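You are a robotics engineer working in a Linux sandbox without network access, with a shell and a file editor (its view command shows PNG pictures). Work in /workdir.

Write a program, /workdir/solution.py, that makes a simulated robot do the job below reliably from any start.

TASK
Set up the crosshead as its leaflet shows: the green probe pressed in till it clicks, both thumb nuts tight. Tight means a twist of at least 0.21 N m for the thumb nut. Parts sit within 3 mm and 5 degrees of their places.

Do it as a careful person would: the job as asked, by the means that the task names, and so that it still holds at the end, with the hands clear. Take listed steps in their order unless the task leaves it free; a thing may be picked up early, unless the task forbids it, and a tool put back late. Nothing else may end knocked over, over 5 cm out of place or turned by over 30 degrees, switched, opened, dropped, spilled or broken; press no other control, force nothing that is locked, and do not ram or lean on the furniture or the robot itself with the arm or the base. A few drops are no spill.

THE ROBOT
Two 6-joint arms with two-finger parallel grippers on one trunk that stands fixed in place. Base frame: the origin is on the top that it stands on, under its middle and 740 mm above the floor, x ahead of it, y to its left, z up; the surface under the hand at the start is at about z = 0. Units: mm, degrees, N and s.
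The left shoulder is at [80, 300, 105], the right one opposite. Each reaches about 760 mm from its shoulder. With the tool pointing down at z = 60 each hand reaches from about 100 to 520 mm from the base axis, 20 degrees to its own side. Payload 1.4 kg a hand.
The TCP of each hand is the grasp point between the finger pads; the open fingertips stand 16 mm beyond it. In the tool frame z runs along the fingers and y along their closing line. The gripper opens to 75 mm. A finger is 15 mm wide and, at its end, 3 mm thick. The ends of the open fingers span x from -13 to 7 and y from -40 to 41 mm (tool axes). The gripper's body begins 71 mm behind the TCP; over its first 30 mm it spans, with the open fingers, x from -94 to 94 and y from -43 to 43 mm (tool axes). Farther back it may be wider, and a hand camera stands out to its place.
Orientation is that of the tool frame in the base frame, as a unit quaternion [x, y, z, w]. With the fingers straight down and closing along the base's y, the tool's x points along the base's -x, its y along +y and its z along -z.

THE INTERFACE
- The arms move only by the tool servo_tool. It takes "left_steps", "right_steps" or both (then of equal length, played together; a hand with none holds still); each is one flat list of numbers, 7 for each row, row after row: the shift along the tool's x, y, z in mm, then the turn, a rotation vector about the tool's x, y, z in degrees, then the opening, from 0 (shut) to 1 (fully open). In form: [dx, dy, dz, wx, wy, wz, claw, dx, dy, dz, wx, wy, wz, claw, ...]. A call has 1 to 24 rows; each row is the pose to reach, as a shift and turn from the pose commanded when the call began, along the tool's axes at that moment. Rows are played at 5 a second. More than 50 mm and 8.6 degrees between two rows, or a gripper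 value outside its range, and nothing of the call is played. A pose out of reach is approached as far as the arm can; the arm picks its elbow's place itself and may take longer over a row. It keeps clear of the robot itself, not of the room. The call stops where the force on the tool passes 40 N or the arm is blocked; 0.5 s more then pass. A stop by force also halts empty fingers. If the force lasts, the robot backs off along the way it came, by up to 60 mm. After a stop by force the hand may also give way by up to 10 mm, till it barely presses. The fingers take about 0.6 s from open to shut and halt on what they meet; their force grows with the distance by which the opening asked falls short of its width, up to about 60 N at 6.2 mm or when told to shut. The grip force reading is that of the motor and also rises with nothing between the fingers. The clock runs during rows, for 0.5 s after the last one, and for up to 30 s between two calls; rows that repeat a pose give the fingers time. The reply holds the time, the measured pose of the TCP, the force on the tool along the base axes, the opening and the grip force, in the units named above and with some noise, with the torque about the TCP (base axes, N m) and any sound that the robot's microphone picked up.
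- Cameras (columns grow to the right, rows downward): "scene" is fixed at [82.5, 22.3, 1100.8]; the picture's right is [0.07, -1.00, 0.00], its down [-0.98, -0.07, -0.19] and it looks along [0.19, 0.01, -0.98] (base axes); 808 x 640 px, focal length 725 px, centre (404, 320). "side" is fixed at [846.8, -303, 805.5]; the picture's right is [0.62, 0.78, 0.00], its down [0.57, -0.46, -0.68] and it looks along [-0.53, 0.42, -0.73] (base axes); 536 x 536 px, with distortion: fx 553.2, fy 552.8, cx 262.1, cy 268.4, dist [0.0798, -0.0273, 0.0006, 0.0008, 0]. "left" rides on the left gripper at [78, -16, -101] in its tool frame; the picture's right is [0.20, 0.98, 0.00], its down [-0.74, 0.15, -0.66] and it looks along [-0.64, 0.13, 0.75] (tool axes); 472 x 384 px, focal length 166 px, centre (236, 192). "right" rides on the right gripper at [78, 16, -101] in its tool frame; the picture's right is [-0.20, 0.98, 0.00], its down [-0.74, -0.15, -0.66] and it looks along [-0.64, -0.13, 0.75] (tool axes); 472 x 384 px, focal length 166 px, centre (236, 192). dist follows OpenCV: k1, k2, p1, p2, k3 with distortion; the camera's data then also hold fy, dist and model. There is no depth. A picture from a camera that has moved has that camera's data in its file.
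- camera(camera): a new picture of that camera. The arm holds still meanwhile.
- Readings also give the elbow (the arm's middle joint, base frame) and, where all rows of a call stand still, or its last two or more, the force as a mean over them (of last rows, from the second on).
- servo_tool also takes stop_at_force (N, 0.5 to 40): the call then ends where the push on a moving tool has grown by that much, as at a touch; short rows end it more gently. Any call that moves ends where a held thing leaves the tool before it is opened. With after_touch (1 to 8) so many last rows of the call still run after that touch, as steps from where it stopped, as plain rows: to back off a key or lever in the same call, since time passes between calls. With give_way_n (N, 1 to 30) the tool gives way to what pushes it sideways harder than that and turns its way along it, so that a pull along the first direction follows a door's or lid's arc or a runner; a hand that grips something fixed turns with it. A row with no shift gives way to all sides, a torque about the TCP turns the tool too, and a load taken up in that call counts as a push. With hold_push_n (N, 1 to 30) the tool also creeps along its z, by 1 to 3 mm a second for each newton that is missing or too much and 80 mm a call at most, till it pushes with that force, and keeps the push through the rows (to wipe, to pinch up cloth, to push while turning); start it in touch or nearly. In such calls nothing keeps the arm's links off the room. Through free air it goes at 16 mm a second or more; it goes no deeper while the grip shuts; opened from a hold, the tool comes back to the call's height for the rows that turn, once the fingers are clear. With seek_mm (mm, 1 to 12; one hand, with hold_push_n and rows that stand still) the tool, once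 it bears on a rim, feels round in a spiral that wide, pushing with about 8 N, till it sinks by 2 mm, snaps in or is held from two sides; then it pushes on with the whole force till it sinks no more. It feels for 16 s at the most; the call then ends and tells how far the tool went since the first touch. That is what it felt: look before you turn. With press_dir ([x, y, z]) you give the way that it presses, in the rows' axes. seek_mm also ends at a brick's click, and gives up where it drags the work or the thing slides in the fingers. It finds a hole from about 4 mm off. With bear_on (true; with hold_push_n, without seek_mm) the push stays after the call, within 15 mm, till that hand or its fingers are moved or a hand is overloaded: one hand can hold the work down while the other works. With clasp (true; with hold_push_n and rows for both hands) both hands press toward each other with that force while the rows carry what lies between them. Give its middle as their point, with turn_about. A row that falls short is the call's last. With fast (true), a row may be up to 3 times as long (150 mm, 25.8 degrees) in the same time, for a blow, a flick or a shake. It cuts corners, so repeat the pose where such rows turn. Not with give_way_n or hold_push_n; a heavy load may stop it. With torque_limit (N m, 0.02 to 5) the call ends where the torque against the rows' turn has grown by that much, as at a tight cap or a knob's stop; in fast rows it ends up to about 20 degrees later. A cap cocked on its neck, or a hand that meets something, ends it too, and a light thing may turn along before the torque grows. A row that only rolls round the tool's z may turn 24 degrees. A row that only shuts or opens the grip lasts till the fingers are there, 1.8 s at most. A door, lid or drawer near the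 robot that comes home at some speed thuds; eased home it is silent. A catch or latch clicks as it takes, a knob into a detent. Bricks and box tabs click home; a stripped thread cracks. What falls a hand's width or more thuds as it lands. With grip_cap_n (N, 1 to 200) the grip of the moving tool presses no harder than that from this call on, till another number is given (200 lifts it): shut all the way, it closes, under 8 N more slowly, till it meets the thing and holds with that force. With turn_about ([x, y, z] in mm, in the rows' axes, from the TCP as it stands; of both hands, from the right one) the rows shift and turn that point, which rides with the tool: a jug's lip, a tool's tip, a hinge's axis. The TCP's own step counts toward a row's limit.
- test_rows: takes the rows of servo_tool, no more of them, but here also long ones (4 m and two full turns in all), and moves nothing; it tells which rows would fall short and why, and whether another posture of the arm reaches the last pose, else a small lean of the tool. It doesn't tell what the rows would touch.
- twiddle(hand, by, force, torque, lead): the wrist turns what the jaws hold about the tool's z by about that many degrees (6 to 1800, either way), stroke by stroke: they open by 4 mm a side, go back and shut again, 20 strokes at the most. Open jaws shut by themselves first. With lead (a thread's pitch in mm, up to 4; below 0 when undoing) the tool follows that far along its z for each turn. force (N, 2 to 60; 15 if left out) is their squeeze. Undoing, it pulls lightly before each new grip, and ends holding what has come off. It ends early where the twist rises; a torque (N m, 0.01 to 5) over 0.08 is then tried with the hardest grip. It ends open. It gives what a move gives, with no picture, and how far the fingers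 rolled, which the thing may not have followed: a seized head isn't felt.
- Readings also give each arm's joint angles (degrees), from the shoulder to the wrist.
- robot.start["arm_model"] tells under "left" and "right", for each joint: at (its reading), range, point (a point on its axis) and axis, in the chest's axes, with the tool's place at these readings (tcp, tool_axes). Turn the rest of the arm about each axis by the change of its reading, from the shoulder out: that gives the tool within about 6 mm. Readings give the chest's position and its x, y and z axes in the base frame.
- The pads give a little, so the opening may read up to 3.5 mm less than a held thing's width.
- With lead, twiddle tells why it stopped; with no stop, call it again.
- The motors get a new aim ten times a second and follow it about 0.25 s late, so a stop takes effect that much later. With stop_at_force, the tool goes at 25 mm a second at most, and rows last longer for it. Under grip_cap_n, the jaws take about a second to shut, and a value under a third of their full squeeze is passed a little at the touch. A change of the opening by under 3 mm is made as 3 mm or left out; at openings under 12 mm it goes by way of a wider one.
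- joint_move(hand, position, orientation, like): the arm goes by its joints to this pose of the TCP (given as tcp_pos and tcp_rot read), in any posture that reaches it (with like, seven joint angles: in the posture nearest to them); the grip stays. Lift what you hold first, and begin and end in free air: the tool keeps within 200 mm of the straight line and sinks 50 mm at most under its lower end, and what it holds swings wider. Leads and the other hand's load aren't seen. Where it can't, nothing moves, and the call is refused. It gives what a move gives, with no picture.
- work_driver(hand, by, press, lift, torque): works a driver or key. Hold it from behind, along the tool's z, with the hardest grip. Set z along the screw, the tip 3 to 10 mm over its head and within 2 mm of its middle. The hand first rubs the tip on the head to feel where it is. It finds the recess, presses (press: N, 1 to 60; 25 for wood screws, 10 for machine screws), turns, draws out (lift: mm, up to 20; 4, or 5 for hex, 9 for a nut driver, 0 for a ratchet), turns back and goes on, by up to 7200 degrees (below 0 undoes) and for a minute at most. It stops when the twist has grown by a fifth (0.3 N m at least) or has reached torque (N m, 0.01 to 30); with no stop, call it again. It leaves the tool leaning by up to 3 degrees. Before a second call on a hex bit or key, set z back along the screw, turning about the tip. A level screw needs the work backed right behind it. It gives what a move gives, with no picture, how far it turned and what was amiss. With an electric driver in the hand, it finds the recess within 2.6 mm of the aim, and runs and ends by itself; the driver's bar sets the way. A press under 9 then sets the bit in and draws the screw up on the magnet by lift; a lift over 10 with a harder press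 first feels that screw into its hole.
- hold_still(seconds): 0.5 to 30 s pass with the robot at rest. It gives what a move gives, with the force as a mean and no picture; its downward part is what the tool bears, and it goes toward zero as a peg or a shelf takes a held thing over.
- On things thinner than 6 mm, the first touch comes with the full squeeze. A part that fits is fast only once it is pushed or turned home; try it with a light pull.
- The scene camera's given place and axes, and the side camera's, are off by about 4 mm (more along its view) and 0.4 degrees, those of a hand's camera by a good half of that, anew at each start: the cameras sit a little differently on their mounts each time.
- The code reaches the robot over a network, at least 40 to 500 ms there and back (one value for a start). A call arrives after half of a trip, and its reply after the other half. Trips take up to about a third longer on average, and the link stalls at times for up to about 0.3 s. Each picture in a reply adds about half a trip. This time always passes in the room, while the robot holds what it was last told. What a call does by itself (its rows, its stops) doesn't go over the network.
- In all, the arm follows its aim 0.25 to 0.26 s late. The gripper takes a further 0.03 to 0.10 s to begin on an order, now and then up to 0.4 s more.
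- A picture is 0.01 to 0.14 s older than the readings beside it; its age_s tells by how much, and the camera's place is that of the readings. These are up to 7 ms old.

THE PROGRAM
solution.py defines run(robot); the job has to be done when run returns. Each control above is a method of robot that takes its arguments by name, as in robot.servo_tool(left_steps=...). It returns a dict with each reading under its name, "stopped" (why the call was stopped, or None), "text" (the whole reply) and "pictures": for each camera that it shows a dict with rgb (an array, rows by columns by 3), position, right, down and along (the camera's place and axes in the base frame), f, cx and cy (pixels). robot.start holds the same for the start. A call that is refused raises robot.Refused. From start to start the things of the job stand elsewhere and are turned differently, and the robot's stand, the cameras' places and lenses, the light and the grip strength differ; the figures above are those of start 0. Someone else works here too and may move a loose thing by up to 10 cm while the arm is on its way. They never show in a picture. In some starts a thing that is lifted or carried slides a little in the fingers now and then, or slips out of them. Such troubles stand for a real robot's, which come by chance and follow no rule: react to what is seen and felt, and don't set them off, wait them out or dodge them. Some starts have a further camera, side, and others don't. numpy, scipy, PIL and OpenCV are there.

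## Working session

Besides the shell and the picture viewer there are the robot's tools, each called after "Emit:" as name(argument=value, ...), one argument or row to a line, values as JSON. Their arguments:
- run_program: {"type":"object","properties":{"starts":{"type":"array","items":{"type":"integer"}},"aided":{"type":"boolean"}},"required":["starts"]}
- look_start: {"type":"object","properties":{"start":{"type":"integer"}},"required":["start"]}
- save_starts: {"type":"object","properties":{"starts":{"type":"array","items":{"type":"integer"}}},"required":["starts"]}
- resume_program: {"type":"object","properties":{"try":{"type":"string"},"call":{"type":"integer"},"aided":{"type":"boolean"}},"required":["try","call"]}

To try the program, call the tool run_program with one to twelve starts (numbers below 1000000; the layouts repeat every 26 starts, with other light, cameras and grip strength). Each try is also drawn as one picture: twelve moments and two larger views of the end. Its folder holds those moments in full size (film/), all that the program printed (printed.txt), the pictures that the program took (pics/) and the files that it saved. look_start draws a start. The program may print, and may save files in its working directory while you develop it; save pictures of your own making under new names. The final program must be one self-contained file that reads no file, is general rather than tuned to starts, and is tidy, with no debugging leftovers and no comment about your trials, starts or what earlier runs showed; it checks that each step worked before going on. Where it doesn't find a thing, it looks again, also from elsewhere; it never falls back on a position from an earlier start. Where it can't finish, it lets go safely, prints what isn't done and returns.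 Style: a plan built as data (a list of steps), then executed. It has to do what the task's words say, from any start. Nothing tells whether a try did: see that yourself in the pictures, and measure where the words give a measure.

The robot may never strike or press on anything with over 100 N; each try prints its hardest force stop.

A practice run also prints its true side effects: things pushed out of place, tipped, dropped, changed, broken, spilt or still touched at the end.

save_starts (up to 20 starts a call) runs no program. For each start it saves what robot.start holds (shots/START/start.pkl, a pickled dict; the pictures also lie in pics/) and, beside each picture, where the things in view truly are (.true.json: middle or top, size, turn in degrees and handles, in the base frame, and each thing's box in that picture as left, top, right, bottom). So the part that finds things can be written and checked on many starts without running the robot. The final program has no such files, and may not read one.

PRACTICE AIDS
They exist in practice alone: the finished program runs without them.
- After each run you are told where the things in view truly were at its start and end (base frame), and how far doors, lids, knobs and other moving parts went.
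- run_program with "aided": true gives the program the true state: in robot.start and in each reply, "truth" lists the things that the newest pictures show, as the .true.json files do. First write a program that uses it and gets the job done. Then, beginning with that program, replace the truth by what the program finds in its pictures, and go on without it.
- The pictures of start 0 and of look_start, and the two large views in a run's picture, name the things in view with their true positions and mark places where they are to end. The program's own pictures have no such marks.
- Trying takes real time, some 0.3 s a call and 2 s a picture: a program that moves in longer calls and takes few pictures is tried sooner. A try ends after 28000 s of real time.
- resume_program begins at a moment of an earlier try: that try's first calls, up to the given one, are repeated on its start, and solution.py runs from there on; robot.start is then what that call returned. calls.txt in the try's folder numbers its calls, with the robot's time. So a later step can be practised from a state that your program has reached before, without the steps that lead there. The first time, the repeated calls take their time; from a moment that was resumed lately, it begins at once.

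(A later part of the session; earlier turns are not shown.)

```bash
cd /workdir && ls && wc -l src/*.py && cat dev/build.py && cat dev/hooks.py && cat dev/lg.sh
```

```text
dev
pics
runs
shots
solution.py
src
start0
tmp
  103 src/a_geometry.py
  144 src/b_shapes.py
  157 src/c_sight.py
  126 src/d_kinematics.py
  248 src/e_arm.py
  138 src/f_survey.py
   74 src/g_planning.py
  580 src/h_job.py
   25 src/z_plan.py
 1595 total
"""build.py [final | extra.py]"""
import glob,sys,re
src='\n\n\n'.join(open(f).read().strip('\n') for f in sorted(glob.glob('/workdir/src/*.py')))+'\n'
a=sys.argv[1] if len(sys.argv)>1 else ''
if a=='final': src=re.sub(r'(?m)^ *dbg(_fit)?\(.*\n','',src)
else: src="import os; os.environ['OMP_NUM_THREADS']=os.environ['OPENBLAS_NUM_THREADS']='1'\n"+src+'\n\n'+open('/workdir/dev/hooks.py').read()+(open(a).read() if a else '')
open('/workdir/solution.py','w').write(src); compile(src,'s','exec'); print(len(src.splitlines()),'lines')
import time as _t, pickle as _pk, traceback as _tb
np.set_printoptions(precision=2,suppress=True,linewidth=220)
_LOG=open('log.txt','w',buffering=1); _N=[0,0,0.]; _T0=_t.time(); _FITS=[]
def _f(a):
    if isinstance(a,(float,np.floating)): return '%.2f'%a
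    if isinstance(a,list): return '['+' '.join(_f(x) for x in a)+']'
    return str(a)
def dbg(*a): _LOG.write('%d t%.0f '%(_N[0],_N[2])+' '.join(_f(x) for x in a)+'\n')
def dbg_fit(tag,view,shape,fit,others):
    _N[1]+=1; dbg('#%d'%_N[1],tag,'agree %.2f n %d'%(fit.agreement,fit.count),fit.shift)
    c=view.project(carry(fit.T,shape.middle+(UP*0 if shape is not BLOCK else UP*0))); d=norm(view.T[:3,3]-carry(fit.T,shape.middle)); half=float(np.clip(1.3*shape.reach*view.focal[0]/d,28,130)); k=160/half
    M=np.array([[k,0,k*(half-c[0])],[0,k,k*(half-c[1])]],float)
    im=cv2.warpAffine((255*(np.clip(view.rgb,0,255)/255)**.8).astype(np.uint8)[:,:,::-1].copy(),M,(320,320),flags=cv2.INTER_CUBIC)
    o=Outline(view,shape,fit.T,others)
    if len(o.points):
        for p in o.at(fit.T)[0]@M[:,:2].T+M[:,2]: cv2.circle(im,tuple(np.round(p*4).astype(int)),4,(0,0,255),-1,cv2.LINE_AA,2)
    cv2.putText(im,'%s %.2f'%(tag,fit.agreement),(3,314),0,.5,(0,255,255),1); cv2.imwrite('f%03d.jpg'%_N[1],im,[cv2.IMWRITE_JPEG_QUALITY,92])
    _FITS.append(dict(truth=_TR.get('now'),given=view.given,i=_N[1],call=_N[0],tag=tag,cam=view.T.copy(),T=fit.T.copy(),tool=view.hiders[0][1] if view.hiders else None,width=2*view.hiders[0][0].half if view.hiders else None,agree=fit.agreement))
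_TR={}
_KEYS={'stopped','text','pictures','truth'}
class _Robot:
    def __init__(s,r): s._r=r; s.start=r.start; s.Refused=r.Refused
    def __getattr__(s,n):
        f=getattr(s._r,n)
        def g(**k):
            r=f(**k); _N[0]+=1; _N[2]=r.get('clock',_N[2])
            if r.get('stopped'): dbg('STOPPED',r['stopped'])
            for key in r:
                if key not in _KEYS and key not in s.start and not any(w in key for w in ('mean force','joints allow','taken','stopped in','stops so far')) and n!='test_rows': dbg('KEY',n,key,str(r[key])[:200])
            if 'truth' in r and r.get('pictures'):
                _TR['now']=r['truth']
                for t in r['truth']:
                    old=[o for o in _TR.setdefault(t['name'],[]) if norm(np.subtract(o[:3],t['centre']))<2.5 and abs(o[3]-t['tilt'])<3]
                    if not old:
                        _TR[t['name']].append([*t['centre'],t['tilt']])
                        if _N[0]>3: dbg('TRUTH',t['name'],np.array(t['centre']),t['tilt'])
            return r
        return g
import sys as _sys, types as _ty
def _named(robot): return dict(SHAPES,BLOCK=BLOCK,RACK=RACK,POST=POST,LEAFLET=LEAFLET,robot=robot)
def _mod(): m=_ty.ModuleType(__name__); m.__dict__.update(globals()); _sys.modules[__name__]=m
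def _dump(job,name):
    _mod(); ids={id(v):k for k,v in _named(job.robot).items()}
    ids.update({id(a.reply):'reply' for a in job.arms}); ids[id(job.table)]='table'
    class P(_pk.Pickler):
        def persistent_id(s,o): return ids.get(id(o))
    P(open('state_%s.pkl'%name,'wb')).dump((job,_N[0])); dbg('STATE',name,'call',_N[0])
def _load(robot,path):
    _mod(); d=_named(robot); d['reply']=robot.start; d['table']=None
    class U(_pk.Unpickler):
        def persistent_load(s,k): return d[k]
    job,_N[0]=U(open(path,'rb')).load(); return job
_perform=Job.perform
def _perf(job,step):
    _dump(job,[i for i,x in enumerate(PLAN) if x is step][0]); return _perform(job,step)
Job.perform=_perf
_run=run
def run(robot):
    try: globals().get('devrun',_run)(_Robot(robot))
    except Exception: dbg(_tb.format_exc()); print(_tb.format_exc()[-400:])
    finally: _pk.dump(_FITS,open('fits.pkl','wb')); dbg('END real %.0f'%(_t.time()-_T0))
_vinit=View.__init__
def _vi(s,p,*a): _vinit(s,p,*a); s.given=np.array(p['position'])
View.__init__=_vi
_cal=Arm.calibrate
def _c(arm,*a): _cal(arm,*a); arm.sightings[-1].lag=arm.aim-arm.q; arm.sightings[-1].held=arm.held and arm.held.kind
Arm.calibrate=_c
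#!/bin/bash
# lg.sh [run] : compact log
r=${1:-$(ls -d /workdir/runs/*|tail -1)}; [ -d "$r" ] || r=$(ls -d /workdir/runs/$1*|tail -1)
grep -v -E " (found|calibrated) |stops so far|^left_|^right_|changed by as much" $r/log.txt | sed -E 's/ +/ /g; s/\[ /[/g; s/Step\(kind=//' | cut -c1-${W:-220}
```

```bash
cd /workdir && cat src/a_geometry.py src/b_shapes.py src/c_sight.py
```

```text
"""Sets up the extrusion crosshead as its leaflet shows.

Units are mm, degrees, N and s. A pose is a 4 x 4 matrix in the base frame.
"""
import functools
import itertools
import re
from dataclasses import dataclass, field

import cv2
import numpy as np
from scipy.optimize import least_squares
from scipy.spatial.transform import Rotation

# ---------------------------------------------------------------- geometry

UP = np.array([0.0, 0.0, 1.0])
norm = np.linalg.norm


def unit(v):
    return v / np.maximum(norm(v, axis=-1, keepdims=True), 1e-9)


def about(axis, degrees):
    """Rotation matrices about a coordinate axis (0, 1 or 2), for one angle or many."""
    a = np.radians(degrees)
    i, j = (axis + 1) % 3, (axis + 2) % 3
    R = np.zeros(np.shape(a) + (3, 3))
    R[..., axis, axis] = 1
    R[..., i, i] = R[..., j, j] = np.cos(a)
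    R[..., j, i] = np.sin(a)
    R[..., i, j] = -np.sin(a)
    return R


def pose(R=np.eye(3), p=(0, 0, 0)):
    T = np.zeros(np.broadcast_shapes(np.shape(R)[:-2], np.shape(p)[:-1]) + (4, 4))
    T[..., :3, :3], T[..., :3, 3], T[..., 3, 3] = R, p, 1
    return T


def inverse(T):
    return np.linalg.inv(T)


def carry(T, points):
    return np.asarray(points, float) @ T[:3, :3].T + T[:3, 3]


def twist(d):
    """The pose of a shift and a rotation vector in degrees."""
    return pose(cv2.Rodrigues(np.radians(np.asarray(d[3:6], float)))[0], d[:3])


def untwist(T):
    turn = Rotation.from_matrix(T[..., :3, :3]).as_rotvec(degrees=True)
    return np.concatenate([T[..., :3, 3], turn], -1)


def shifted(T, shift):
    return pose(T[:3, :3], T[:3, 3] + shift)


def raised(T, height):
    return pose(p=height * UP) @ T


def turned(T, rotation, point):
    """T turned by a rotation of the base frame about a point."""
    return pose(rotation @ T[:3, :3], point + rotation @ (T[:3, 3] - point))


def between(A, B, share):
    return A @ twist(untwist(inverse(A) @ B) * share)


def aligning(a, b):
    """The smallest rotation that takes direction a to direction b."""
    axis = np.cross(a, b)
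    return cv2.Rodrigues(unit(axis) * np.arctan2(norm(axis), a @ b))[0]


def angle(a, b):
    return float(np.degrees(np.arctan2(norm(np.cross(a, b)), a @ b)))


def to_segment(points, a, b):
    share = np.clip(((points - a) * (b - a)).sum(-1) / ((b - a) ** 2).sum(-1), 0, 1)
    return norm(points - a - share[..., None] * (b - a), axis=-1)


def bearing(v):
    return float(np.degrees(np.arctan2(v[1], v[0])))


def flat(x, y, yaw=0.0, z=0.0):
    return pose(about(2, yaw), (x, y, z))


def spokes(count):
    a = np.arange(count) * 2 * np.pi / count
    return np.stack([np.cos(a), np.sin(a), 0 * a], 1)
# ---------------------------------------------------------------- shapes


@dataclass
class Shape:
    """A solid made of upright cones and boxes, with the edges by which it is seen.

    A rim's or an outline's last number tells whether the picture is brighter
    outside it (1), inside it (-1) or either (0).
    """

    cones: tuple = ()     # x, y, z0, z1, r0, r1
    boxes: tuple = ()     # x, y, z0, z1, half x, half y
    bores: tuple = ()     # x, y, z0, z1, r
    rims: tuple = ()      # x, y, z, r, contrast
    outlines: tuple = ()  # z, half x, half y, contrast
    flanks: tuple = ()    # z0, z1, r0, r1
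    spacing: float = 2.5

    def __post_init__(self):
        edges = [(np.zeros((0, 3)), np.zeros((0, 3)), 0)]
        for x, y, z, r, contrast in self.rims:
            out = spokes(int(np.clip(6.3 * r / self.spacing, 10, 48)))
            edges.append(((x, y, z) + r * out, np.cross(UP, out), contrast))
        for z, a, b, contrast in self.outlines:
            for out, half, length in zip(spokes(4), (a, b, a, b), (b, a, b, a)):
                along = np.cross(UP, out)
                s = np.linspace(2 - length, length - 2, int(length / self.spacing))[:, None]
                edges.append((z * UP + half * out + s * along, along + 0 * s, contrast))
        self.points = np.vstack([e[0] for e in edges])
        self.tangents = np.vstack([e[1] for e in edges])
        self.contrasts = np.concatenate([np.full(len(e[0]), e[2]) for e in edges])
        self.radius = max([np.hypot(c[0], c[1]) + max(c[4:]) for c in self.cones]
                          + [np.hypot(abs(b[0]) + b[4], abs(b[1]) + b[5]) for b in self.boxes])
        self.height = max(s[3] for s in (*self.cones, *self.boxes))
        self.middle, self.reach = UP * self.height / 2, np.hypot(self.radius, self.height / 2)
        self.hull = np.vstack(
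            [(x, y, z) + r * spokes(8) for x, y, z0, z1, r0, r1 in self.cones for z, r in ((z0, r0), (z1, r1))]
            + [list(itertools.product(x + np.linspace(-a, a, 7), (y - b, y, y + b), (z0, z1)))
               for x, y, z0, z1, a, b in self.boxes])

    def distance(self, points):
        """How far points of the shape's frame lie outside it."""
        x, y, z = np.moveaxis(points, -1, 0)
        d = np.full(x.shape, 1e3)
        for cx, cy, z0, z1, r0, r1 in self.cones:
            r = r0 + (r1 - r0) * np.clip((z - z0) / (z1 - z0), 0, 1)
            d = np.minimum(d, corner(np.hypot(x - cx, y - cy) - r, np.maximum(z0 - z, z - z1)))
        for cx, cy, z0, z1, a, b in self.boxes:
            side = corner(np.abs(x - cx) - a, np.abs(y - cy) - b)
            d = np.minimum(d, corner(side, np.maximum(z0 - z, z - z1)))
        for cx, cy, z0, z1, r in self.bores:
            d = np.maximum(d, -np.maximum(np.hypot(x - cx, y - cy) - r, np.maximum(z0 - z, z - z1)))
        return d

    def edges(self, eye):
        """Edge points, their tangents and contrasts, as seen from a point of the shape's frame."""
        points, tangents = [self.points], [self.tangents]
        for z0, z1, r0, r1 in self.flanks:
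            slope = (r1 - r0) / (z1 - z0)
            cosine = (r0 + slope * (eye[2] - z0)) / max(np.hypot(eye[0], eye[1]), 1e-6)
            if abs(cosine) >= 1:
                continue
            s = np.linspace(1, z1 - z0 - 1, max(2, int(1.3 * (z1 - z0) / self.spacing)))[:, None]
            for sign in (1, -1):
                out = about(2, bearing(eye) + sign * np.degrees(np.arccos(cosine)))[:, 0]
                points.append((r0 + slope * s) * out + (z0 + s) * UP)
                tangents.append(unit(UP + slope * out) + 0 * s)
        points = np.vstack(points)
        return points, np.vstack(tangents), np.r_[self.contrasts, np.zeros(len(points) - len(self.points))]


def corner(a, b):
    return np.hypot(np.maximum(a, 0), np.maximum(b, 0)) + np.minimum(np.maximum(a, b), 0)


def turned_shape(steps, bores=(), rims=(), flanks=(), spacing=2.0):
    """A shape of revolution: steps are (z0, z1, r0, r1), bores (z0, z1, r), rims (z, r)."""
    return Shape(cones=[(0, 0, *s) for s in steps], bores=[(0, 0, *b) for b in bores],
                 rims=[(0, 0, z, r, 0) for z, r in rims], flanks=flanks, spacing=spacing)


TOP = 70.0
STUD_TOP = TOP + 80
HEATER_HOLES = [(40, 40), (40, -40), (-40, 40), (-40, -40)]
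STUDS = [(0, 42), (0, -42)]
PROBE_HOLE = (-42, 0)

BLOCK = Shape(
    cones=[(x, y, TOP, STUD_TOP, 4, 4) for x, y in STUDS],
    boxes=[(0, 0, 0, 10, 73, 85.3), (0, 0, 0, TOP, 58, 58), (75, 0, 12, TOP - 2, 17, 26)],
    bores=[(0, 0, TOP - 30, TOP + 1, 21.7), (*PROBE_HOLE, TOP - 26, TOP + 1, 2.6)]
    + [(x, y, TOP - 38, TOP + 1, 5) for x, y in HEATER_HOLES],
    rims=[(0, 0, TOP, 21.7, 1), (*PROBE_HOLE, TOP, 2.56, 1)]
    + [(x, y, TOP, 4.92, 1) for x, y in HEATER_HOLES],
    outlines=[(TOP, 58, 58, -1), (10, 73, 85.3, 0)])

SHAPES = {
    "sleeve": turned_shape([(0, 30, 21, 21), (30, 40, 27, 27)], [(29, 41, 12.5)], [(39.3, 27), (40, 13.1)]),
    "guider": turned_shape([(0, 10, 12, 12), (10, 20, 15, 15), (20, 43, 11.1, 2.9)], [],
                           [(10.2, 15), (19.9, 15), (20, 11.1), (43, 2.9)], [(10, 20, 15, 15), (20, 43, 11.1, 2.9)]),
    "ring": turned_shape([(0, 16, 27, 27)], [(-1, 17, 15.6)], [(0.3, 27), (0, 15.6), (15.2, 27), (16, 15.9)],
                         [(0, 16, 27, 27)]),
    "carrier": turned_shape([(0, 5, 15, 15), (5, 22, 27, 27)], [(-1, 23, 11.5), (12, 23, 16.5)],
                            [(5.2, 27), (21.3, 27), (22, 16.6)], [(5, 22, 27, 27)]),
    "die": turned_shape([(0, 17, 16, 16), (17, 26, 9, 9)], [], [(17, 16), (26, 8.6), (26, 2.3)]),
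    "heater": turned_shape([(0, 37, 4.8, 4.8), (37, 58, 8, 8)], [], [(0, 4.7), (37.2, 8), (56.9, 8.1), (58, 4.5)],
                           [(1, 37, 4.85, 4.85), (38, 57, 8, 8)], 1.5),
    "probe": turned_shape([(0, 2, 1.1, 2.3), (2, 24, 2.3, 2.3), (24, 46, 6.8, 6.8)], [], [(0, 1.1), (24.1, 6.8), (46, 6.8)],
                          [(2, 24, 2.25, 2.25), (24, 46, 6.9, 6.9)], 1.5),
    "plate": Shape(boxes=[(0, 0, 0, 10, 58, 21)], bores=[(0, 0, -1, 11, 10.5), (42, 0, -1, 11, 4.6), (-42, 0, -1, 11, 4.6)],
                   rims=[(0, 0, 10, 10.5, 0), (42, 0, 10, 4.6, 0), (-42, 0, 10, 4.6, 0)],
                   outlines=[(10, 58, 21, 0), (0, 58, 21, 0)]),
    "collar": turned_shape([(0, 9, 11, 11)], [(-1, 10, 4.4)], [(8.8, 11), (9, 4.4)], spacing=1.5),
    "nut": turned_shape([(0, 4, 8, 8), (4, 14, 15, 15)], [(-1, 15, 4)], [(5, 15), (13.1, 15), (14, 4.1)],
                        [(4, 13, 15, 15)]),
}

RACK = Shape(boxes=[(0, 0, 0, 46, 20, 108)])
POST = turned_shape([(0, 45, 50, 50), (45, 1000, 30, 30)])
ARM_BASE = turned_shape([(0, 135, 45, 45)])
LEAFLET = Shape(boxes=[(75, 0, 0, 328, 75, 210)])


@dataclass(eq=False)
class Thing:
    kind: str
    shape: Shape
    T: np.ndarray
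    fitted: bool = False

    @property
    def place(self):
        return self.T[:3, 3]


def clearance(spheres, things):
    """For each set of spheres (x, y, z, r) the least gap to the table and the things, 40 at most."""
    centres, radii = spheres[..., :3].reshape(-1, 3), spheres[..., 3].ravel()
    gap = np.minimum(centres[:, 2] - radii, 40)
    for thing in things:
        near = norm(centres - carry(thing.T, thing.shape.middle), axis=1) < thing.shape.reach + radii + 40
        gap[near] = np.minimum(gap[near], thing.shape.distance(carry(inverse(thing.T), centres[near])) - radii[near])
    return gap.reshape(spheres.shape[:-1]).min(-1)
# ---------------------------------------------------------------- pictures


def sample(image, uv, mode=cv2.INTER_LINEAR):
    """The image's values at an array of pixel positions."""
    shape = uv.shape[:-1]
    uv = uv.reshape(-1, 2).astype(np.float32)
    grid = np.resize(uv, (len(uv) // 1024 + 1, 1024, 2))
    values = cv2.remap(image, grid, None, mode, borderMode=cv2.BORDER_REPLICATE)
    return values.reshape((-1,) + image.shape[2:])[:len(uv)].reshape(shape + image.shape[2:])


def camera_pose(picture):
    u, _, v = np.linalg.svd(np.array([picture[k] for k in ("right", "down", "along")], float).T)
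    return pose(u @ v, picture["position"])


class View:
    """A picture, the best known pose of its camera, and the solids that hide part of it."""

    def __init__(self, picture, T, hiders=()):
        self.T, self.hiders = T, list(hiders)
        self.focal = np.array([picture["f"], picture.get("fy", picture["f"])])
        self.centre = np.array([picture["cx"], picture["cy"]]) - 0.5
        rgb = np.asarray(picture["rgb"], np.float32)
        if picture.get("dist") is not None:
            K = np.array([[self.focal[0], 0, self.centre[0]], [0, self.focal[1], self.centre[1]], [0, 0, 1]])
            rgb = cv2.undistort(rgb, K, np.array(picture["dist"], float))
        self.rgb = cv2.GaussianBlur(rgb, (0, 0), 0.6)
        r, g, b = np.moveaxis(self.rgb, -1, 0)
        self.tones = np.dstack([(r + g + b) / 3, 1.3 * (r - g), 0.6 * (r + g) - 1.2 * b])
        self.size = np.array(rgb.shape[1::-1])

    def pixels(self, points):
        """Pixel positions of points of the camera's frame."""
        return self.centre + self.focal * points[..., :2] / np.maximum(points[..., 2:], 1)

    def project(self, points):
        return self.pixels(carry(inverse(self.T), points))

    def inside(self, uv, border=3):
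        return ((uv > border) & (uv < self.size - 1 - border)).all(-1)

    def on_level(self, uv, z):
        """Where the rays through pixels meet a level plane."""
        rays = np.concatenate([(uv - self.centre) / self.focal, np.ones_like(uv[..., :1])], -1) @ self.T[:3, :3].T
        return self.T[:3, 3] + rays * (z - self.T[2, 3]) / np.minimum(rays[..., 2:], -1e-3)

    def hidden(self, points, solids, margin):
        """Which points of the base frame lie behind one of the solids, given as (shape, pose)."""
        eye = self.T[:3, 3]
        rays, length = unit(eye - points), norm(eye - points, axis=1)
        found = np.zeros(len(points), bool)
        for shape, T in solids:
            middle, reach = carry(T, shape.middle), shape.reach + max(margin, 0)
            along = ((middle - points) * rays).sum(1)
            near = (norm(middle - points - along[:, None] * rays, axis=1) < reach) & (along > -reach) & ~found
            if near.any():
                s = along[near, None] + np.arange(-reach, reach, 2.0)
                d = shape.distance(carry(inverse(T), points[near, None] + s[..., None] * rays[near, None]))
                found[near] = ((d < np.minimum(margin, s / 3 - 0.7)) & (s > 0) & (s < length[near, None] - 20)).any(1)
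        return found


@dataclass
class Fit:
    """Where a shape was seen, and how well its edges agreed with the picture."""

    T: np.ndarray
    shift: np.ndarray
    agreement: float
    count: int
    information: np.ndarray


class Outline:
    """The edges of a shape that a view should show if the shape stood near a pose."""

    def __init__(self, view, shape, T, others=()):
        points, tangents, contrasts = shape.edges(carry(inverse(T), view.T[:3, 3]))
        placed = carry(T, points)
        seen = view.inside(view.project(placed)) & ~view.hidden(placed, [(shape, T)], -0.3)
        seen &= ~view.hidden(placed, [*view.hiders, *others], 1.5)
        self.view, self.points, self.tangents, self.contrasts = view, points[seen], tangents[seen], contrasts[seen]

    def at(self, T):
        """Pixel positions and normals of the edges, for one pose of the shape or many."""
        M = inverse(self.view.T) @ T
        R = np.swapaxes(M[..., :3, :3], -1, -2)
        points = self.points @ R + M[..., None, :3, 3]
        uv = self.view.pixels(points)
        along = unit(self.view.pixels(points + 0.1 * self.tangents @ R) - uv)
        return uv, np.stack([-along[..., 1], along[..., 0]], -1)

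    def strength(self, step):
        """Edge strength of steps in tone across the edges (first axis: the edges)."""
        contrast = self.contrasts.reshape((-1,) + (1,) * (step.ndim - 2))
        return np.where(contrast == 0, norm(step, axis=-1), contrast * step[..., 0])

    def scores(self, poses, blur):
        """How well each pose lays the edges on steps of the picture, from 0 to 1."""
        tones = cv2.GaussianBlur(self.view.tones, (0, 0), blur)
        uv, normal = (np.swapaxes(a, 0, 1) for a in self.at(poses))
        along = normal[..., ::-1] * (1, -1)
        across, beside = (sample(tones, uv + blur * d) - sample(tones, uv - blur * d) for d in (normal, along))
        return np.tanh(np.maximum(self.strength(across) - norm(beside, axis=-1), 0) / 18).mean(0)

    def measure(self, T, reach):
        """For each edge point the offset of the nearest clear step, and whether there is one."""
        uv, normal = self.at(T)
        s = np.arange(-reach - 1, reach + 1.01, 0.5)
        tones = sample(self.view.tones, uv[:, None] + normal[:, None] * s[:, None], cv2.INTER_CUBIC)
        g, s = self.strength(tones[:, 2:] - tones[:, :-2]), s[2:-2]
        before, peak, after = g[:, :-2], g[:, 1:-1], g[:, 2:]
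        merit = np.where((peak >= before) & (peak > after), np.minimum(peak, 12 + 0.3 * peak), 0)
        i, k = np.arange(len(g)), (merit * np.exp(-(s / reach) ** 2)).argmax(1)
        before, peak, after = before[i, k], peak[i, k], after[i, k]
        offset = s[k] + 0.25 * np.clip((before - after) / np.minimum(before - 2 * peak + after, -1e-6), -1, 1)
        return uv + normal * offset[:, None], normal, np.where(merit[i, k] > 4, np.minimum(peak / 15, 1), 0)


def fit_shape(view, shape, T, spread, pivot=None, start=None, others=(), reaches=(3, 2, 1.5, 1.5)):
    """Fits a shape's edges to a view.

    The shape is expected at T, give or take `spread` along and about the axes of `pivot`.
    """
    pivot = T if pivot is None else pivot
    tail, spread = inverse(pivot) @ T, np.maximum(spread, 1e-3)
    x = np.zeros(6) if start is None else untwist(inverse(pivot) @ start @ inverse(tail))
    outline = Outline(view, shape, pivot @ twist(x) @ tail, others)
    if len(outline.points) < 12:
        return Fit(T, x, 0.0, 0, np.zeros((6, 6)))
    for reach in reaches:
        target, normal, weight = outline.measure(pivot @ twist(x) @ tail, reach)
        for scale in (reach / 2, reach / 3, reach / 4):
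            poses = np.array([pivot @ twist(x + d) @ tail for d in np.vstack([np.zeros(6), 0.01 * np.eye(6)])])
            errors = ((outline.at(poses)[0] - target) * normal).sum(-1)
            error, J = errors[0], (errors[1:] - errors[0]).T / 0.01
            w = weight / (1 + (error / scale) ** 2) ** 2
            information = J.T @ (w[:, None] * J)
            x = x - np.linalg.solve(information + np.diag(spread ** -2.0), J.T @ (w * error) + x / spread ** 2)
    agreement = float(np.mean(np.sqrt(weight) * (np.abs(error) < 0.7)))
    return Fit(pivot @ twist(x) @ tail, x, agreement, len(error), information)


def search_shape(view, shape, T, spread, guesses, blur=1.2, tries=3, **options):
    """Fits a shape from the best few of many guessed poses."""
    outline = Outline(view, shape, T, options.get("others", ()))
    if len(outline.points) < 12:
        return Fit(T, np.zeros(6), 0.0, 0, np.zeros((6, 6)))
    scores, middles = outline.scores(guesses, blur), view.project(guesses[:, :3, 3])
    fits = []
    for _ in range(tries):
        best = scores.argmax()
        fits.append(fit_shape(view, shape, T, spread, start=guesses[best], **options))
        scores[norm(middles - middles[best], axis=1) < 2.5 * blur] = -1
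    return max(fits, key=lambda f: f.agreement * min(1, f.count / (0.7 * len(outline.points))))
```

```bash
cd /workdir && cat src/d_kinematics.py src/e_arm.py
```

```text
# ---------------------------------------------------------------- the arm's build

SHOULDER_OUT, UPPER_ARM, FOREARM, WRIST = 20.0, 264.0, np.array([-60.0, 0.0, 245.0]), 74.0
HAND = np.array([44.05, 0.0, 166.3])
OPENING = 75.0
MOVING_JOINTS = [0, 1, 3, 4, 5, 6]


class Chain:
    """Forward and inverse kinematics of one arm, for one posture or many."""

    def __init__(self, start, side):
        model = start["arm_model"][side]
        self.sign = float(np.sign(model["axis"][0][2]))
        self.base = np.round([*model["point"][0][:2], start["chest position"][2]])
        self.low, self.high = np.array(model["range"])[MOVING_JOINTS].T

    def links(self, q):
        """The shoulder, elbow and wrist points and the tool's pose."""
        q = np.moveaxis(np.asarray(q, float), -1, 0)
        turn = about(2, self.sign * q[0])
        shoulder = self.base + SHOULDER_OUT * turn[..., 0]
        elbow = shoulder + UPPER_ARM * (turn @ about(1, q[1]))[..., 2]
        wrist = elbow + turn @ about(1, q[1] + q[2]) @ FOREARM
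        pitched = turn @ about(1, q[1] + q[2] + q[3])
        R = pitched @ about(0, self.sign * (q[4] - 90)) @ about(2, self.sign * q[5])
        return shoulder, elbow, wrist, pose(R, wrist + WRIST * pitched[..., 2] + R @ HAND)

    def forward(self, q):
        return self.links(q)[3]

    def backward(self, T):
        """The joint angles for a tool pose; NaN where the arm is too short."""
        R = T[..., :3, :3]
        x, y, z = np.moveaxis(T[..., :3, 3] - R @ HAND - self.base, -1, 0)
        turn = np.degrees(np.arctan2(y, x))
        M = about(2, -turn) @ R
        yaw = np.degrees(np.arcsin(np.clip(-M[..., 1, 2], -1, 1)))
        pitch = (np.degrees(np.arctan2(M[..., 0, 2], M[..., 2, 2])) + 45) % 360 - 45
        rest = about(0, -yaw) @ about(1, -pitch) @ M
        roll = np.degrees(np.arctan2(rest[..., 1, 0], rest[..., 0, 0]))
        out = np.hypot(x, y) - SHOULDER_OUT - WRIST * np.sin(np.radians(pitch))
        up = z - WRIST * np.cos(np.radians(pitch))
        fore = norm(FOREARM)
        cosine = (out ** 2 + up ** 2 - UPPER_ARM ** 2 - fore ** 2) / (2 * UPPER_ARM * fore)
        bend = np.arccos(np.where(np.abs(cosine) < 1, cosine, np.nan))
        lean = np.degrees(np.arctan2(out, up) - np.arctan2(fore * np.sin(bend), UPPER_ARM + fore * np.cos(bend)))
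        elbow = np.degrees(bend + np.arctan2(-FOREARM[0], FOREARM[2]))
        return np.stack([self.sign * turn, lean, elbow, pitch - lean - elbow,
                         90 + self.sign * yaw, self.sign * roll], -1)

    def slack(self, q):
        """Degrees left to the nearest end of a joint's range or to a straight elbow."""
        room = np.minimum(np.minimum(q - self.low, self.high - q).min(-1), (q[..., 2] - 16) / 3)
        return np.where(np.isnan(room), -90.0, room)

    def self_gap(self, q):
        """Roughly how far the hand keeps from where the robot would halt it for its own or the parked arm."""
        shoulder, elbow, wrist, T = self.links(q)
        neighbour = self.base[:2] * (1, -1)
        gaps = [norm(wrist[..., :2] - neighbour, axis=-1) - 130]
        for x, y, z, radius in ((80, 18 * self.sign, -138, 41), (-34, 0, -82, 97)):
            centre = (T @ (x, y, z, 1))[..., :3]
            gaps += [to_segment(centre, shoulder, elbow) - radius - 35,
                     to_segment(centre, self.base * (1, 1, 0), self.base) - radius - 33,
                     norm(centre[..., :2], axis=-1) - radius, norm(centre[..., :2] - neighbour, axis=-1) - radius - 50]
        return np.min(gaps, 0)


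TIP = 16.0
FINGER = np.array([(-66, -94, 13, 38), (-52, -94, 12, 30), (-40, -62, 11, 22), (-20, -38, 9, 14),
                   (0, -20, 7.5, 7.5), (TIP, -6, 6.5, 3)])  # z, back edge, front edge, thickness
FINGER_EDGES = [((5.6, 2.7, 16), (6.1, 7.4, -12), 12), ((-5.2, 0, 16), (-19.2, 0, 0), 8),
                ((-19.2, 0, 0), (-26.9, 0, -12), 5), ((5.6, 0, 16), (5.6, 2.7, 16), 2), ((5.6, 0, 16), (-5.2, 0, 16), 4)]


class Jaws:
    """The palm and the fingers at some opening, as a shape in the tool's frame."""

    middle, reach = np.array([-35.0, 0.0, -45.0]), 110.0

    def __init__(self, opening):
        self.half = opening / 2

    @staticmethod
    def profile(z):
        return [np.interp(z, FINGER[:, 0], FINGER[:, k]) for k in (1, 2, 3)]

    def distance(self, points):
        x, y, z = np.moveaxis(points, -1, 0)
        back, front, thickness = self.profile(z)
        out = np.abs(y) - self.half
        across = np.where(z < FINGER[0, 0], np.abs(y) - 45, np.maximum(-out, out - thickness))
        return np.maximum.reduce([0.75 * (back - x), x - front, across, z - TIP, -100 - z])

    def spheres(self, camera_side):
        """Spheres (x, y, z, r) that hold the whole hand with its camera."""
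        found = [(x, y, -86, 25) for x in (-76, -42, -8) for y in (-27, 0, 27)]
        found += [(-44, 0, -120, 38), (-44, 0, -160, 42), (74, 16 * camera_side, -105, 28)]
        found += [(x, 0.2 * x * camera_side, -114, 12) for x in (12, 30, 48)]
        for z in (14.5, 11, 6, 0, -7, -15, -25, -37, -51):
            back, front, thickness = self.profile(z)
            r = thickness / 2
            found += [(x, side * (self.half + r), z, r + (14.5 - z) / 20)
                      for x in np.linspace(back + r, front - r, 5) for side in (1, -1)]
        return np.array(found, float)


class Fingertips(Jaws):
    """The fingers' outline near their ends, as the hand's camera sees it."""

    def distance(self, points):
        return np.full(points.shape[:-1], 1e3)

    def edges(self, eye):
        points, tangents = [], []
        for (a, b, count), side in itertools.product(FINGER_EDGES, (1, -1)):
            a, b = (np.add((a, b), (0, self.half, 0)) * (1, side, 1))
            points.append(a + (np.arange(count)[:, None] + 0.5) / count * (b - a))
            tangents += [unit(b - a)] * count
        return np.vstack(points), np.array(tangents), np.zeros(len(tangents))


def tool_turn(tilt, heading):
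    """The tool's axes with a level closing line, the fingers leaning by `tilt` toward `heading`."""
    return about(2, heading) @ about(1, 180 - np.asarray(tilt, float))
# ---------------------------------------------------------------- moving an arm

FRICTION_LAG = 0.2  # degrees by which a joint trails its command
STIFFNESS = np.radians([80, 80, 80, 10, 10, 10])  # N m for each degree between a joint and its command
MIDDLE = np.array([30.0, 5, 85, 70, 90, 0])
SAG = np.array([0, 0.015, 0.008, 0, -0.012, 0])  # share by which a joint truly turns more than its motor
MODEL_SPREAD = np.array([2.0] * 6 + [8, 8, 4, 0.7, 0.7, 1] + [0.25] * 3 + [0.005, 0.01, 0.01, 0.01, 0.01, 0.005])


class Trouble(Exception):
    """A step did not go as planned."""


@dataclass
class Sighting:
    """A thing's pose in the hand camera's frame, kept for calibrating the arm."""

    q: np.ndarray
    landmark: Thing
    seen: np.ndarray
    weight: np.ndarray


class Arm:
    """One arm. Postures are the motors' angles; poses are where the tool truly is."""

    def __init__(self, robot, side):
        self.robot, self.side, self.chain = robot, side, Chain(robot.start, side)
        self.offsets, self.gains, self.stand, self.sightings = np.zeros(6), 1 + SAG, np.eye(4), []
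        self.bias, self.strain = np.zeros(6), np.zeros(6)
        self.opening, self.held, self.grip, self.sounds = OPENING, None, None, set()
        self.read(robot.start)
        self.aim, self.guessing = self.q, False
        self.mount = self.given_mount = inverse(self.pose) @ camera_pose(robot.start["pictures"][side])

    def read(self, reply):
        self.reply = reply
        given = pose(Rotation.from_quat(reply[f"{self.side}_tcp_rot"]).as_matrix(), reply[f"{self.side}_tcp_pos"])
        q = np.array(reply[f"{self.side}_joint angles"])[MOVING_JOINTS]
        back = inverse(self.chain.forward(q))
        J = untwist(back @ self.chain.forward(q + 0.01 * np.eye(6))).T / 0.01
        self.q = q + np.linalg.solve(J.T @ J + np.eye(6), J.T @ untwist(back @ given))
        self.width = reply[f"{self.side}_width"]
        self.sounds |= set(re.findall("[a-z]+", str(reply.get("heard", ""))))
        self.force = np.array(reply.get(f"{self.side}_mean force", reply[f"{self.side}_contact_force"]))

    @property
    def pose(self):
        return self.forward(self.q)

    @property
    def foot(self):
        """The middle of the held part's underside."""
        return carry(self.pose, self.grip[:3, 3])

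    def joints(self, q):
        """The joints' true angles for the motors' angles."""
        return MIDDLE + (q - MIDDLE) * self.gains + self.offsets

    def forward(self, q):
        return self.stand @ self.chain.forward(self.joints(q))

    def posture(self, T):
        return MIDDLE + (self.chain.backward(inverse(self.stand) @ T) - self.offsets - MIDDLE) / self.gains

    def spheres(self, q, opening, load=None):
        """Spheres round the forearm, the hand and points that it carries, for many postures."""
        _, elbow, wrist, T = self.chain.links(self.joints(q))
        local = Jaws(opening).spheres(self.chain.sign)
        if load is not None:
            local = np.vstack([local, np.c_[load, np.zeros(len(load))]])
        hand = local[:, :3] @ np.swapaxes(T[..., :3, :3], -1, -2) + T[..., None, :3, 3]
        fore = elbow[..., None, :] + np.linspace(0, 1, 5)[:, None] * (wrist - elbow)[..., None, :]
        centres = carry(self.stand, np.concatenate([hand, fore], -2))
        radii = np.broadcast_to(np.r_[local[:, 3], [48] * 5][:, None], centres.shape[:-1] + (1,))
        return np.concatenate([centres, radii], -1)

    def rows(self, aims):
        rows = untwist(inverse(self.chain.forward(self.aim)) @ self.chain.forward(aims))
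        return {f"{self.side}_steps": np.c_[rows, np.full(len(rows), self.opening / OPENING)].ravel().tolist()}

    def reaches(self, T):
        """Whether the robot lets the hand come down to a pose, with a little to spare."""
        inward = unit((self.chain.base - T[:3, 3]) * (1, 1, 0))
        q = self.posture(np.array([raised(T, 50), raised(T, 25), T, shifted(T, 4 * (inward - UP))])) + self.bias
        if self.chain.self_gap(q).min() > 35:
            return True
        aims = np.vstack([np.linspace(self.aim, q[0], 12)[1:-1], q])
        return not np.isnan(aims).any() and "fall short" not in self.robot.test_rows(**self.rows(aims))["text"]

    def play(self, aims, **options):
        """Commands the motors through postures; returns why the robot stopped, if it did."""
        if np.isnan(aims).any():
            raise Trouble(f"the {self.side} arm does not reach there")
        aims = np.clip(aims, self.chain.low + 0.3, self.chain.high - 0.3)
        for first in range(0, len(aims), 24):
            chunk = np.array(aims[first:first + 24])
            self.read(self.robot.servo_tool(**self.rows(chunk), **options))
            self.aim = chunk[-1]
            if self.reply["stopped"]:
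                self.slacken()
                if self.held and "left the tool" in self.reply["stopped"]:
                    kind, self.held = self.held.kind, None
                    raise Trouble(f"the {kind} slipped out of the fingers")
                return self.reply["stopped"]
        return None

    def slacken(self):
        """Takes the command to lie where the arm stands, as it does after a stop."""
        self.aim, self.strain, self.guessing = self.q + self.bias, np.zeros(6), True

    def anchor(self):
        """Makes the command known again, by a move in joint space that goes nowhere."""
        self.slacken()
        T = self.chain.forward(self.aim)
        dbg("anchor", self.q, self.bias)
        try:
            self.read(self.robot.joint_move(hand=self.side, position=T[:3, 3].tolist(), like=np.insert(self.aim, 2, 0).tolist(),
                                            orientation=Rotation.from_matrix(T[:3, :3]).as_quat().tolist()))
            self.guessing = False
        except self.robot.Refused as e:
            dbg("refused", e)
        dbg("anchored", self.q, self.reply["text"][:100])

    def follow(self, postures, free=True, **options):
        """Runs through postures, leading each joint by what friction and load hold it back."""
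        aims = []
        for step, q in zip(np.diff([self.q, *postures], axis=0), postures):
            self.strain = np.clip(self.strain + 0.7 * step, -FRICTION_LAG, FRICTION_LAG)
            aims.append(q + self.bias + self.strain)
        stop = self.play(aims, **options)
        if free and not stop and not self.guessing and self.chain.slack(aims[-1]) > 0.5:
            self.bias = np.clip(self.bias + 0.6 * (postures[-1] - self.q), -2, 2)
        return stop

    def sweep(self, waypoints):
        """Moves smoothly through postures in free air."""
        if self.guessing:
            self.anchor()
        corners = np.array([self.q, *waypoints])
        fine = np.vstack([np.linspace(a, b, 40, endpoint=False) for a, b in zip(corners, corners[1:])] + [corners[-1]])
        poses = self.chain.forward(fine)
        steps = untwist(inverse(poses[:-1]) @ poses[1:])
        rows = np.r_[0, np.cumsum(np.maximum(norm(steps[:, :3], axis=1) / 36, norm(steps[:, 3:], axis=1) / 7.5))]
        ticks = np.arange(1, int(rows[-1]) + 4)
        speeds = np.minimum(np.minimum(ticks / 2, ticks[::-1] / 3), 1)
        marks = np.cumsum(speeds) / speeds.sum() * rows[-1]
        stop = self.follow(np.array([np.interp(marks, rows, joint) for joint in fine.T]).T)
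        dbg("swept", self.side, self.q, self.aim - self.q, self.pose[:3, 3] - self.forward(corners[-1])[:3, 3], self.held is not None)
        if stop or np.abs(self.q - corners[-1]).max() > 4:
            self.slacken()
            raise Trouble(f"the {self.side} arm fell short: {stop}")

    def line(self, T, step=10.0, rest=0, **options):
        """Moves the tool straight to a pose, by `step` mm a row."""
        start = self.pose
        d = untwist(inverse(start) @ T)
        count = int(max(norm(d[:3]) / step, norm(d[3:]) / 5)) + 1
        poses = np.array([between(start, T, min(k / count, 1)) for k in range(1, count + 1 + rest)])
        return self.follow(self.posture(poses), **options)

    def withdraw(self, height):
        """Raises the fingertips straight up, leaning the hand outward as far as the joints need it."""
        tip = carry(self.pose, TIP * UP)
        across = unit(np.cross(tip - self.chain.base, UP))
        leans = Rotation.from_rotvec(np.arange(0, 31, 2.0)[:, None] * across, degrees=True).as_matrix()
        poses = np.array([raised(turned(self.pose, R, tip), height) for R in leans])
        able = self.chain.slack(self.posture(poses)) > min(2.5, self.chain.slack(self.q) - 0.5)
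        if able.any():
            self.line(poses[able.argmax()], 8)
        elif height > 12:
            self.withdraw(height - 10)

    def settle(self, T, point=(0, 0, TIP), tolerance=0.8):
        """Repeats a move until a point of the tool lies about where the pose puts it."""
        bias = self.bias
        for tries_left in range(4, -1, -1):
            miss = norm((carry(self.pose, point) - carry(T, point)) * (1, 1, 0.6))
            if miss < (tolerance * (1.6 - 0.15 * tries_left) if tries_left else 3.5):
                return
            if not tries_left or self.line(T):
                break
        self.bias = bias
        self.slacken()
        raise Trouble(f"the {self.side} hand was held back")

    def levers(self, point):
        """How a point that rides with the tool moves (m) and turns (rad) with each joint (rad)."""
        now, moved = self.pose, self.forward(self.q + 0.01 * np.eye(6)) @ inverse(self.pose)
        turns = Rotation.from_matrix(moved[:, :3, :3]).as_rotvec()
        return np.c_[((moved @ np.r_[point, 1])[:, :3] - point) / 1000, turns] / np.radians(0.01)

    def bear(self, point, down=0.0, torque=0.0, rows=3):
        """Bears down on a point and twists clockwise about it, and lets go of all other strain."""
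        aim = self.q + self.bias + self.levers(point) @ (0, 0, -down, 0, 0, -torque) / STIFFNESS
        self.strain = np.zeros(6)
        return self.play(np.linspace(self.aim, aim, max(rows, int(np.abs(aim - self.aim).max() / 2)) + 1)[1:])

    def load(self, point):
        """The force (N) and torque (N m) that the tool puts on a point, by how far the joints are held back."""
        weights = 1 / (STIFFNESS * FRICTION_LAG)
        A = np.vstack([weights[:, None] * self.levers(point), np.diag([0.1, 0.1, 0.05, 3, 3, 0.5])])
        return np.linalg.lstsq(A, np.r_[(self.aim - self.q - self.bias) / FRICTION_LAG, np.zeros(6)], rcond=None)[0]

    def set_opening(self, opening, **options):
        self.opening = float(np.clip(opening, 0, OPENING))
        self.play([self.aim], **options)

    def look(self):
        picture = self.robot.camera(camera=self.side)["pictures"][self.side]
        return View(picture, self.pose @ self.mount, [(Jaws(self.width), self.pose)])

    def find_mount(self, view):
        """Places the camera on the hand by where the fingertips show in its picture."""
        view.T, hiders, view.hiders = self.given_mount, view.hiders, []
        guesses = pose(p=np.array(list(itertools.product(range(-7, 8), range(-6, 7), (-4, 0, 4))), float))
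        fit = search_shape(view, Fingertips(self.width), np.eye(4), np.array([3, 3, 3, 0, 0, 0]), guesses)
        if fit.agreement > 0.85:
            self.mount = self.given_mount = inverse(fit.T) @ self.given_mount
        view.T, view.hiders = self.pose @ self.mount, hiders
        return fit.agreement > 0.85

    def calibrate(self, view, landmark, fit):
        """Fits the joints' offsets and the arm's stand to all that its camera has seen."""
        eye = carry(inverse(fit.T), view.T[:3, 3])
        doubt = np.linalg.inv(fit.information + 1e-3 * np.eye(6))
        doubt += np.diag([0.3] * 3 + [0.2 if landmark.kind == "block" else 30] * 3) ** 2
        doubt[:3, :3] += np.outer(eye, eye) * (0.2 / landmark.shape.radius) ** 2
        weight = np.linalg.cholesky(np.linalg.inv(doubt)).T
        self.sightings.append(Sighting(self.q, landmark, inverse(view.T) @ fit.T, weight))

        marks = list(dict.fromkeys(s.landmark for s in self.sightings))
        index = [marks.index(s.landmark) for s in self.sightings]
        q, seen, weights = (np.array([getattr(s, k) for s in self.sightings]) for k in ("q", "seen", "weight"))
        places = np.array([s.landmark.T for s in self.sightings])
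        play = np.array([(0.01,) * 3 if m.kind == "block" else (8, 8, 0.5) for m in marks])
        foot = pose(p=self.chain.base)

        def errors(x):
            offsets, stand, lean, gains, moves = np.split(x * np.r_[MODEL_SPREAD, play.ravel()], (6, 12, 15, 21))
            self.offsets, self.gains = offsets, 1 + SAG + gains
            self.stand, self.mount = foot @ twist(stand) @ inverse(foot), twist([0, 0, 0, *lean]) @ self.given_mount
            misses = untwist(inverse(self.forward(q) @ self.mount @ seen) @ pose(p=moves.reshape(-1, 3)[index]) @ places)
            misses = (weights @ misses[..., None])[..., 0]
            return np.r_[(misses / (1 + (misses ** 2).sum(1, keepdims=True) / 25) ** 0.25).ravel(), x]

        errors(least_squares(errors, np.zeros(len(MODEL_SPREAD) + play.size), method="lm", xtol=1e-4).x)
        view.T, view.hiders = self.pose @ self.mount, [(Jaws(self.width), self.pose)]
```

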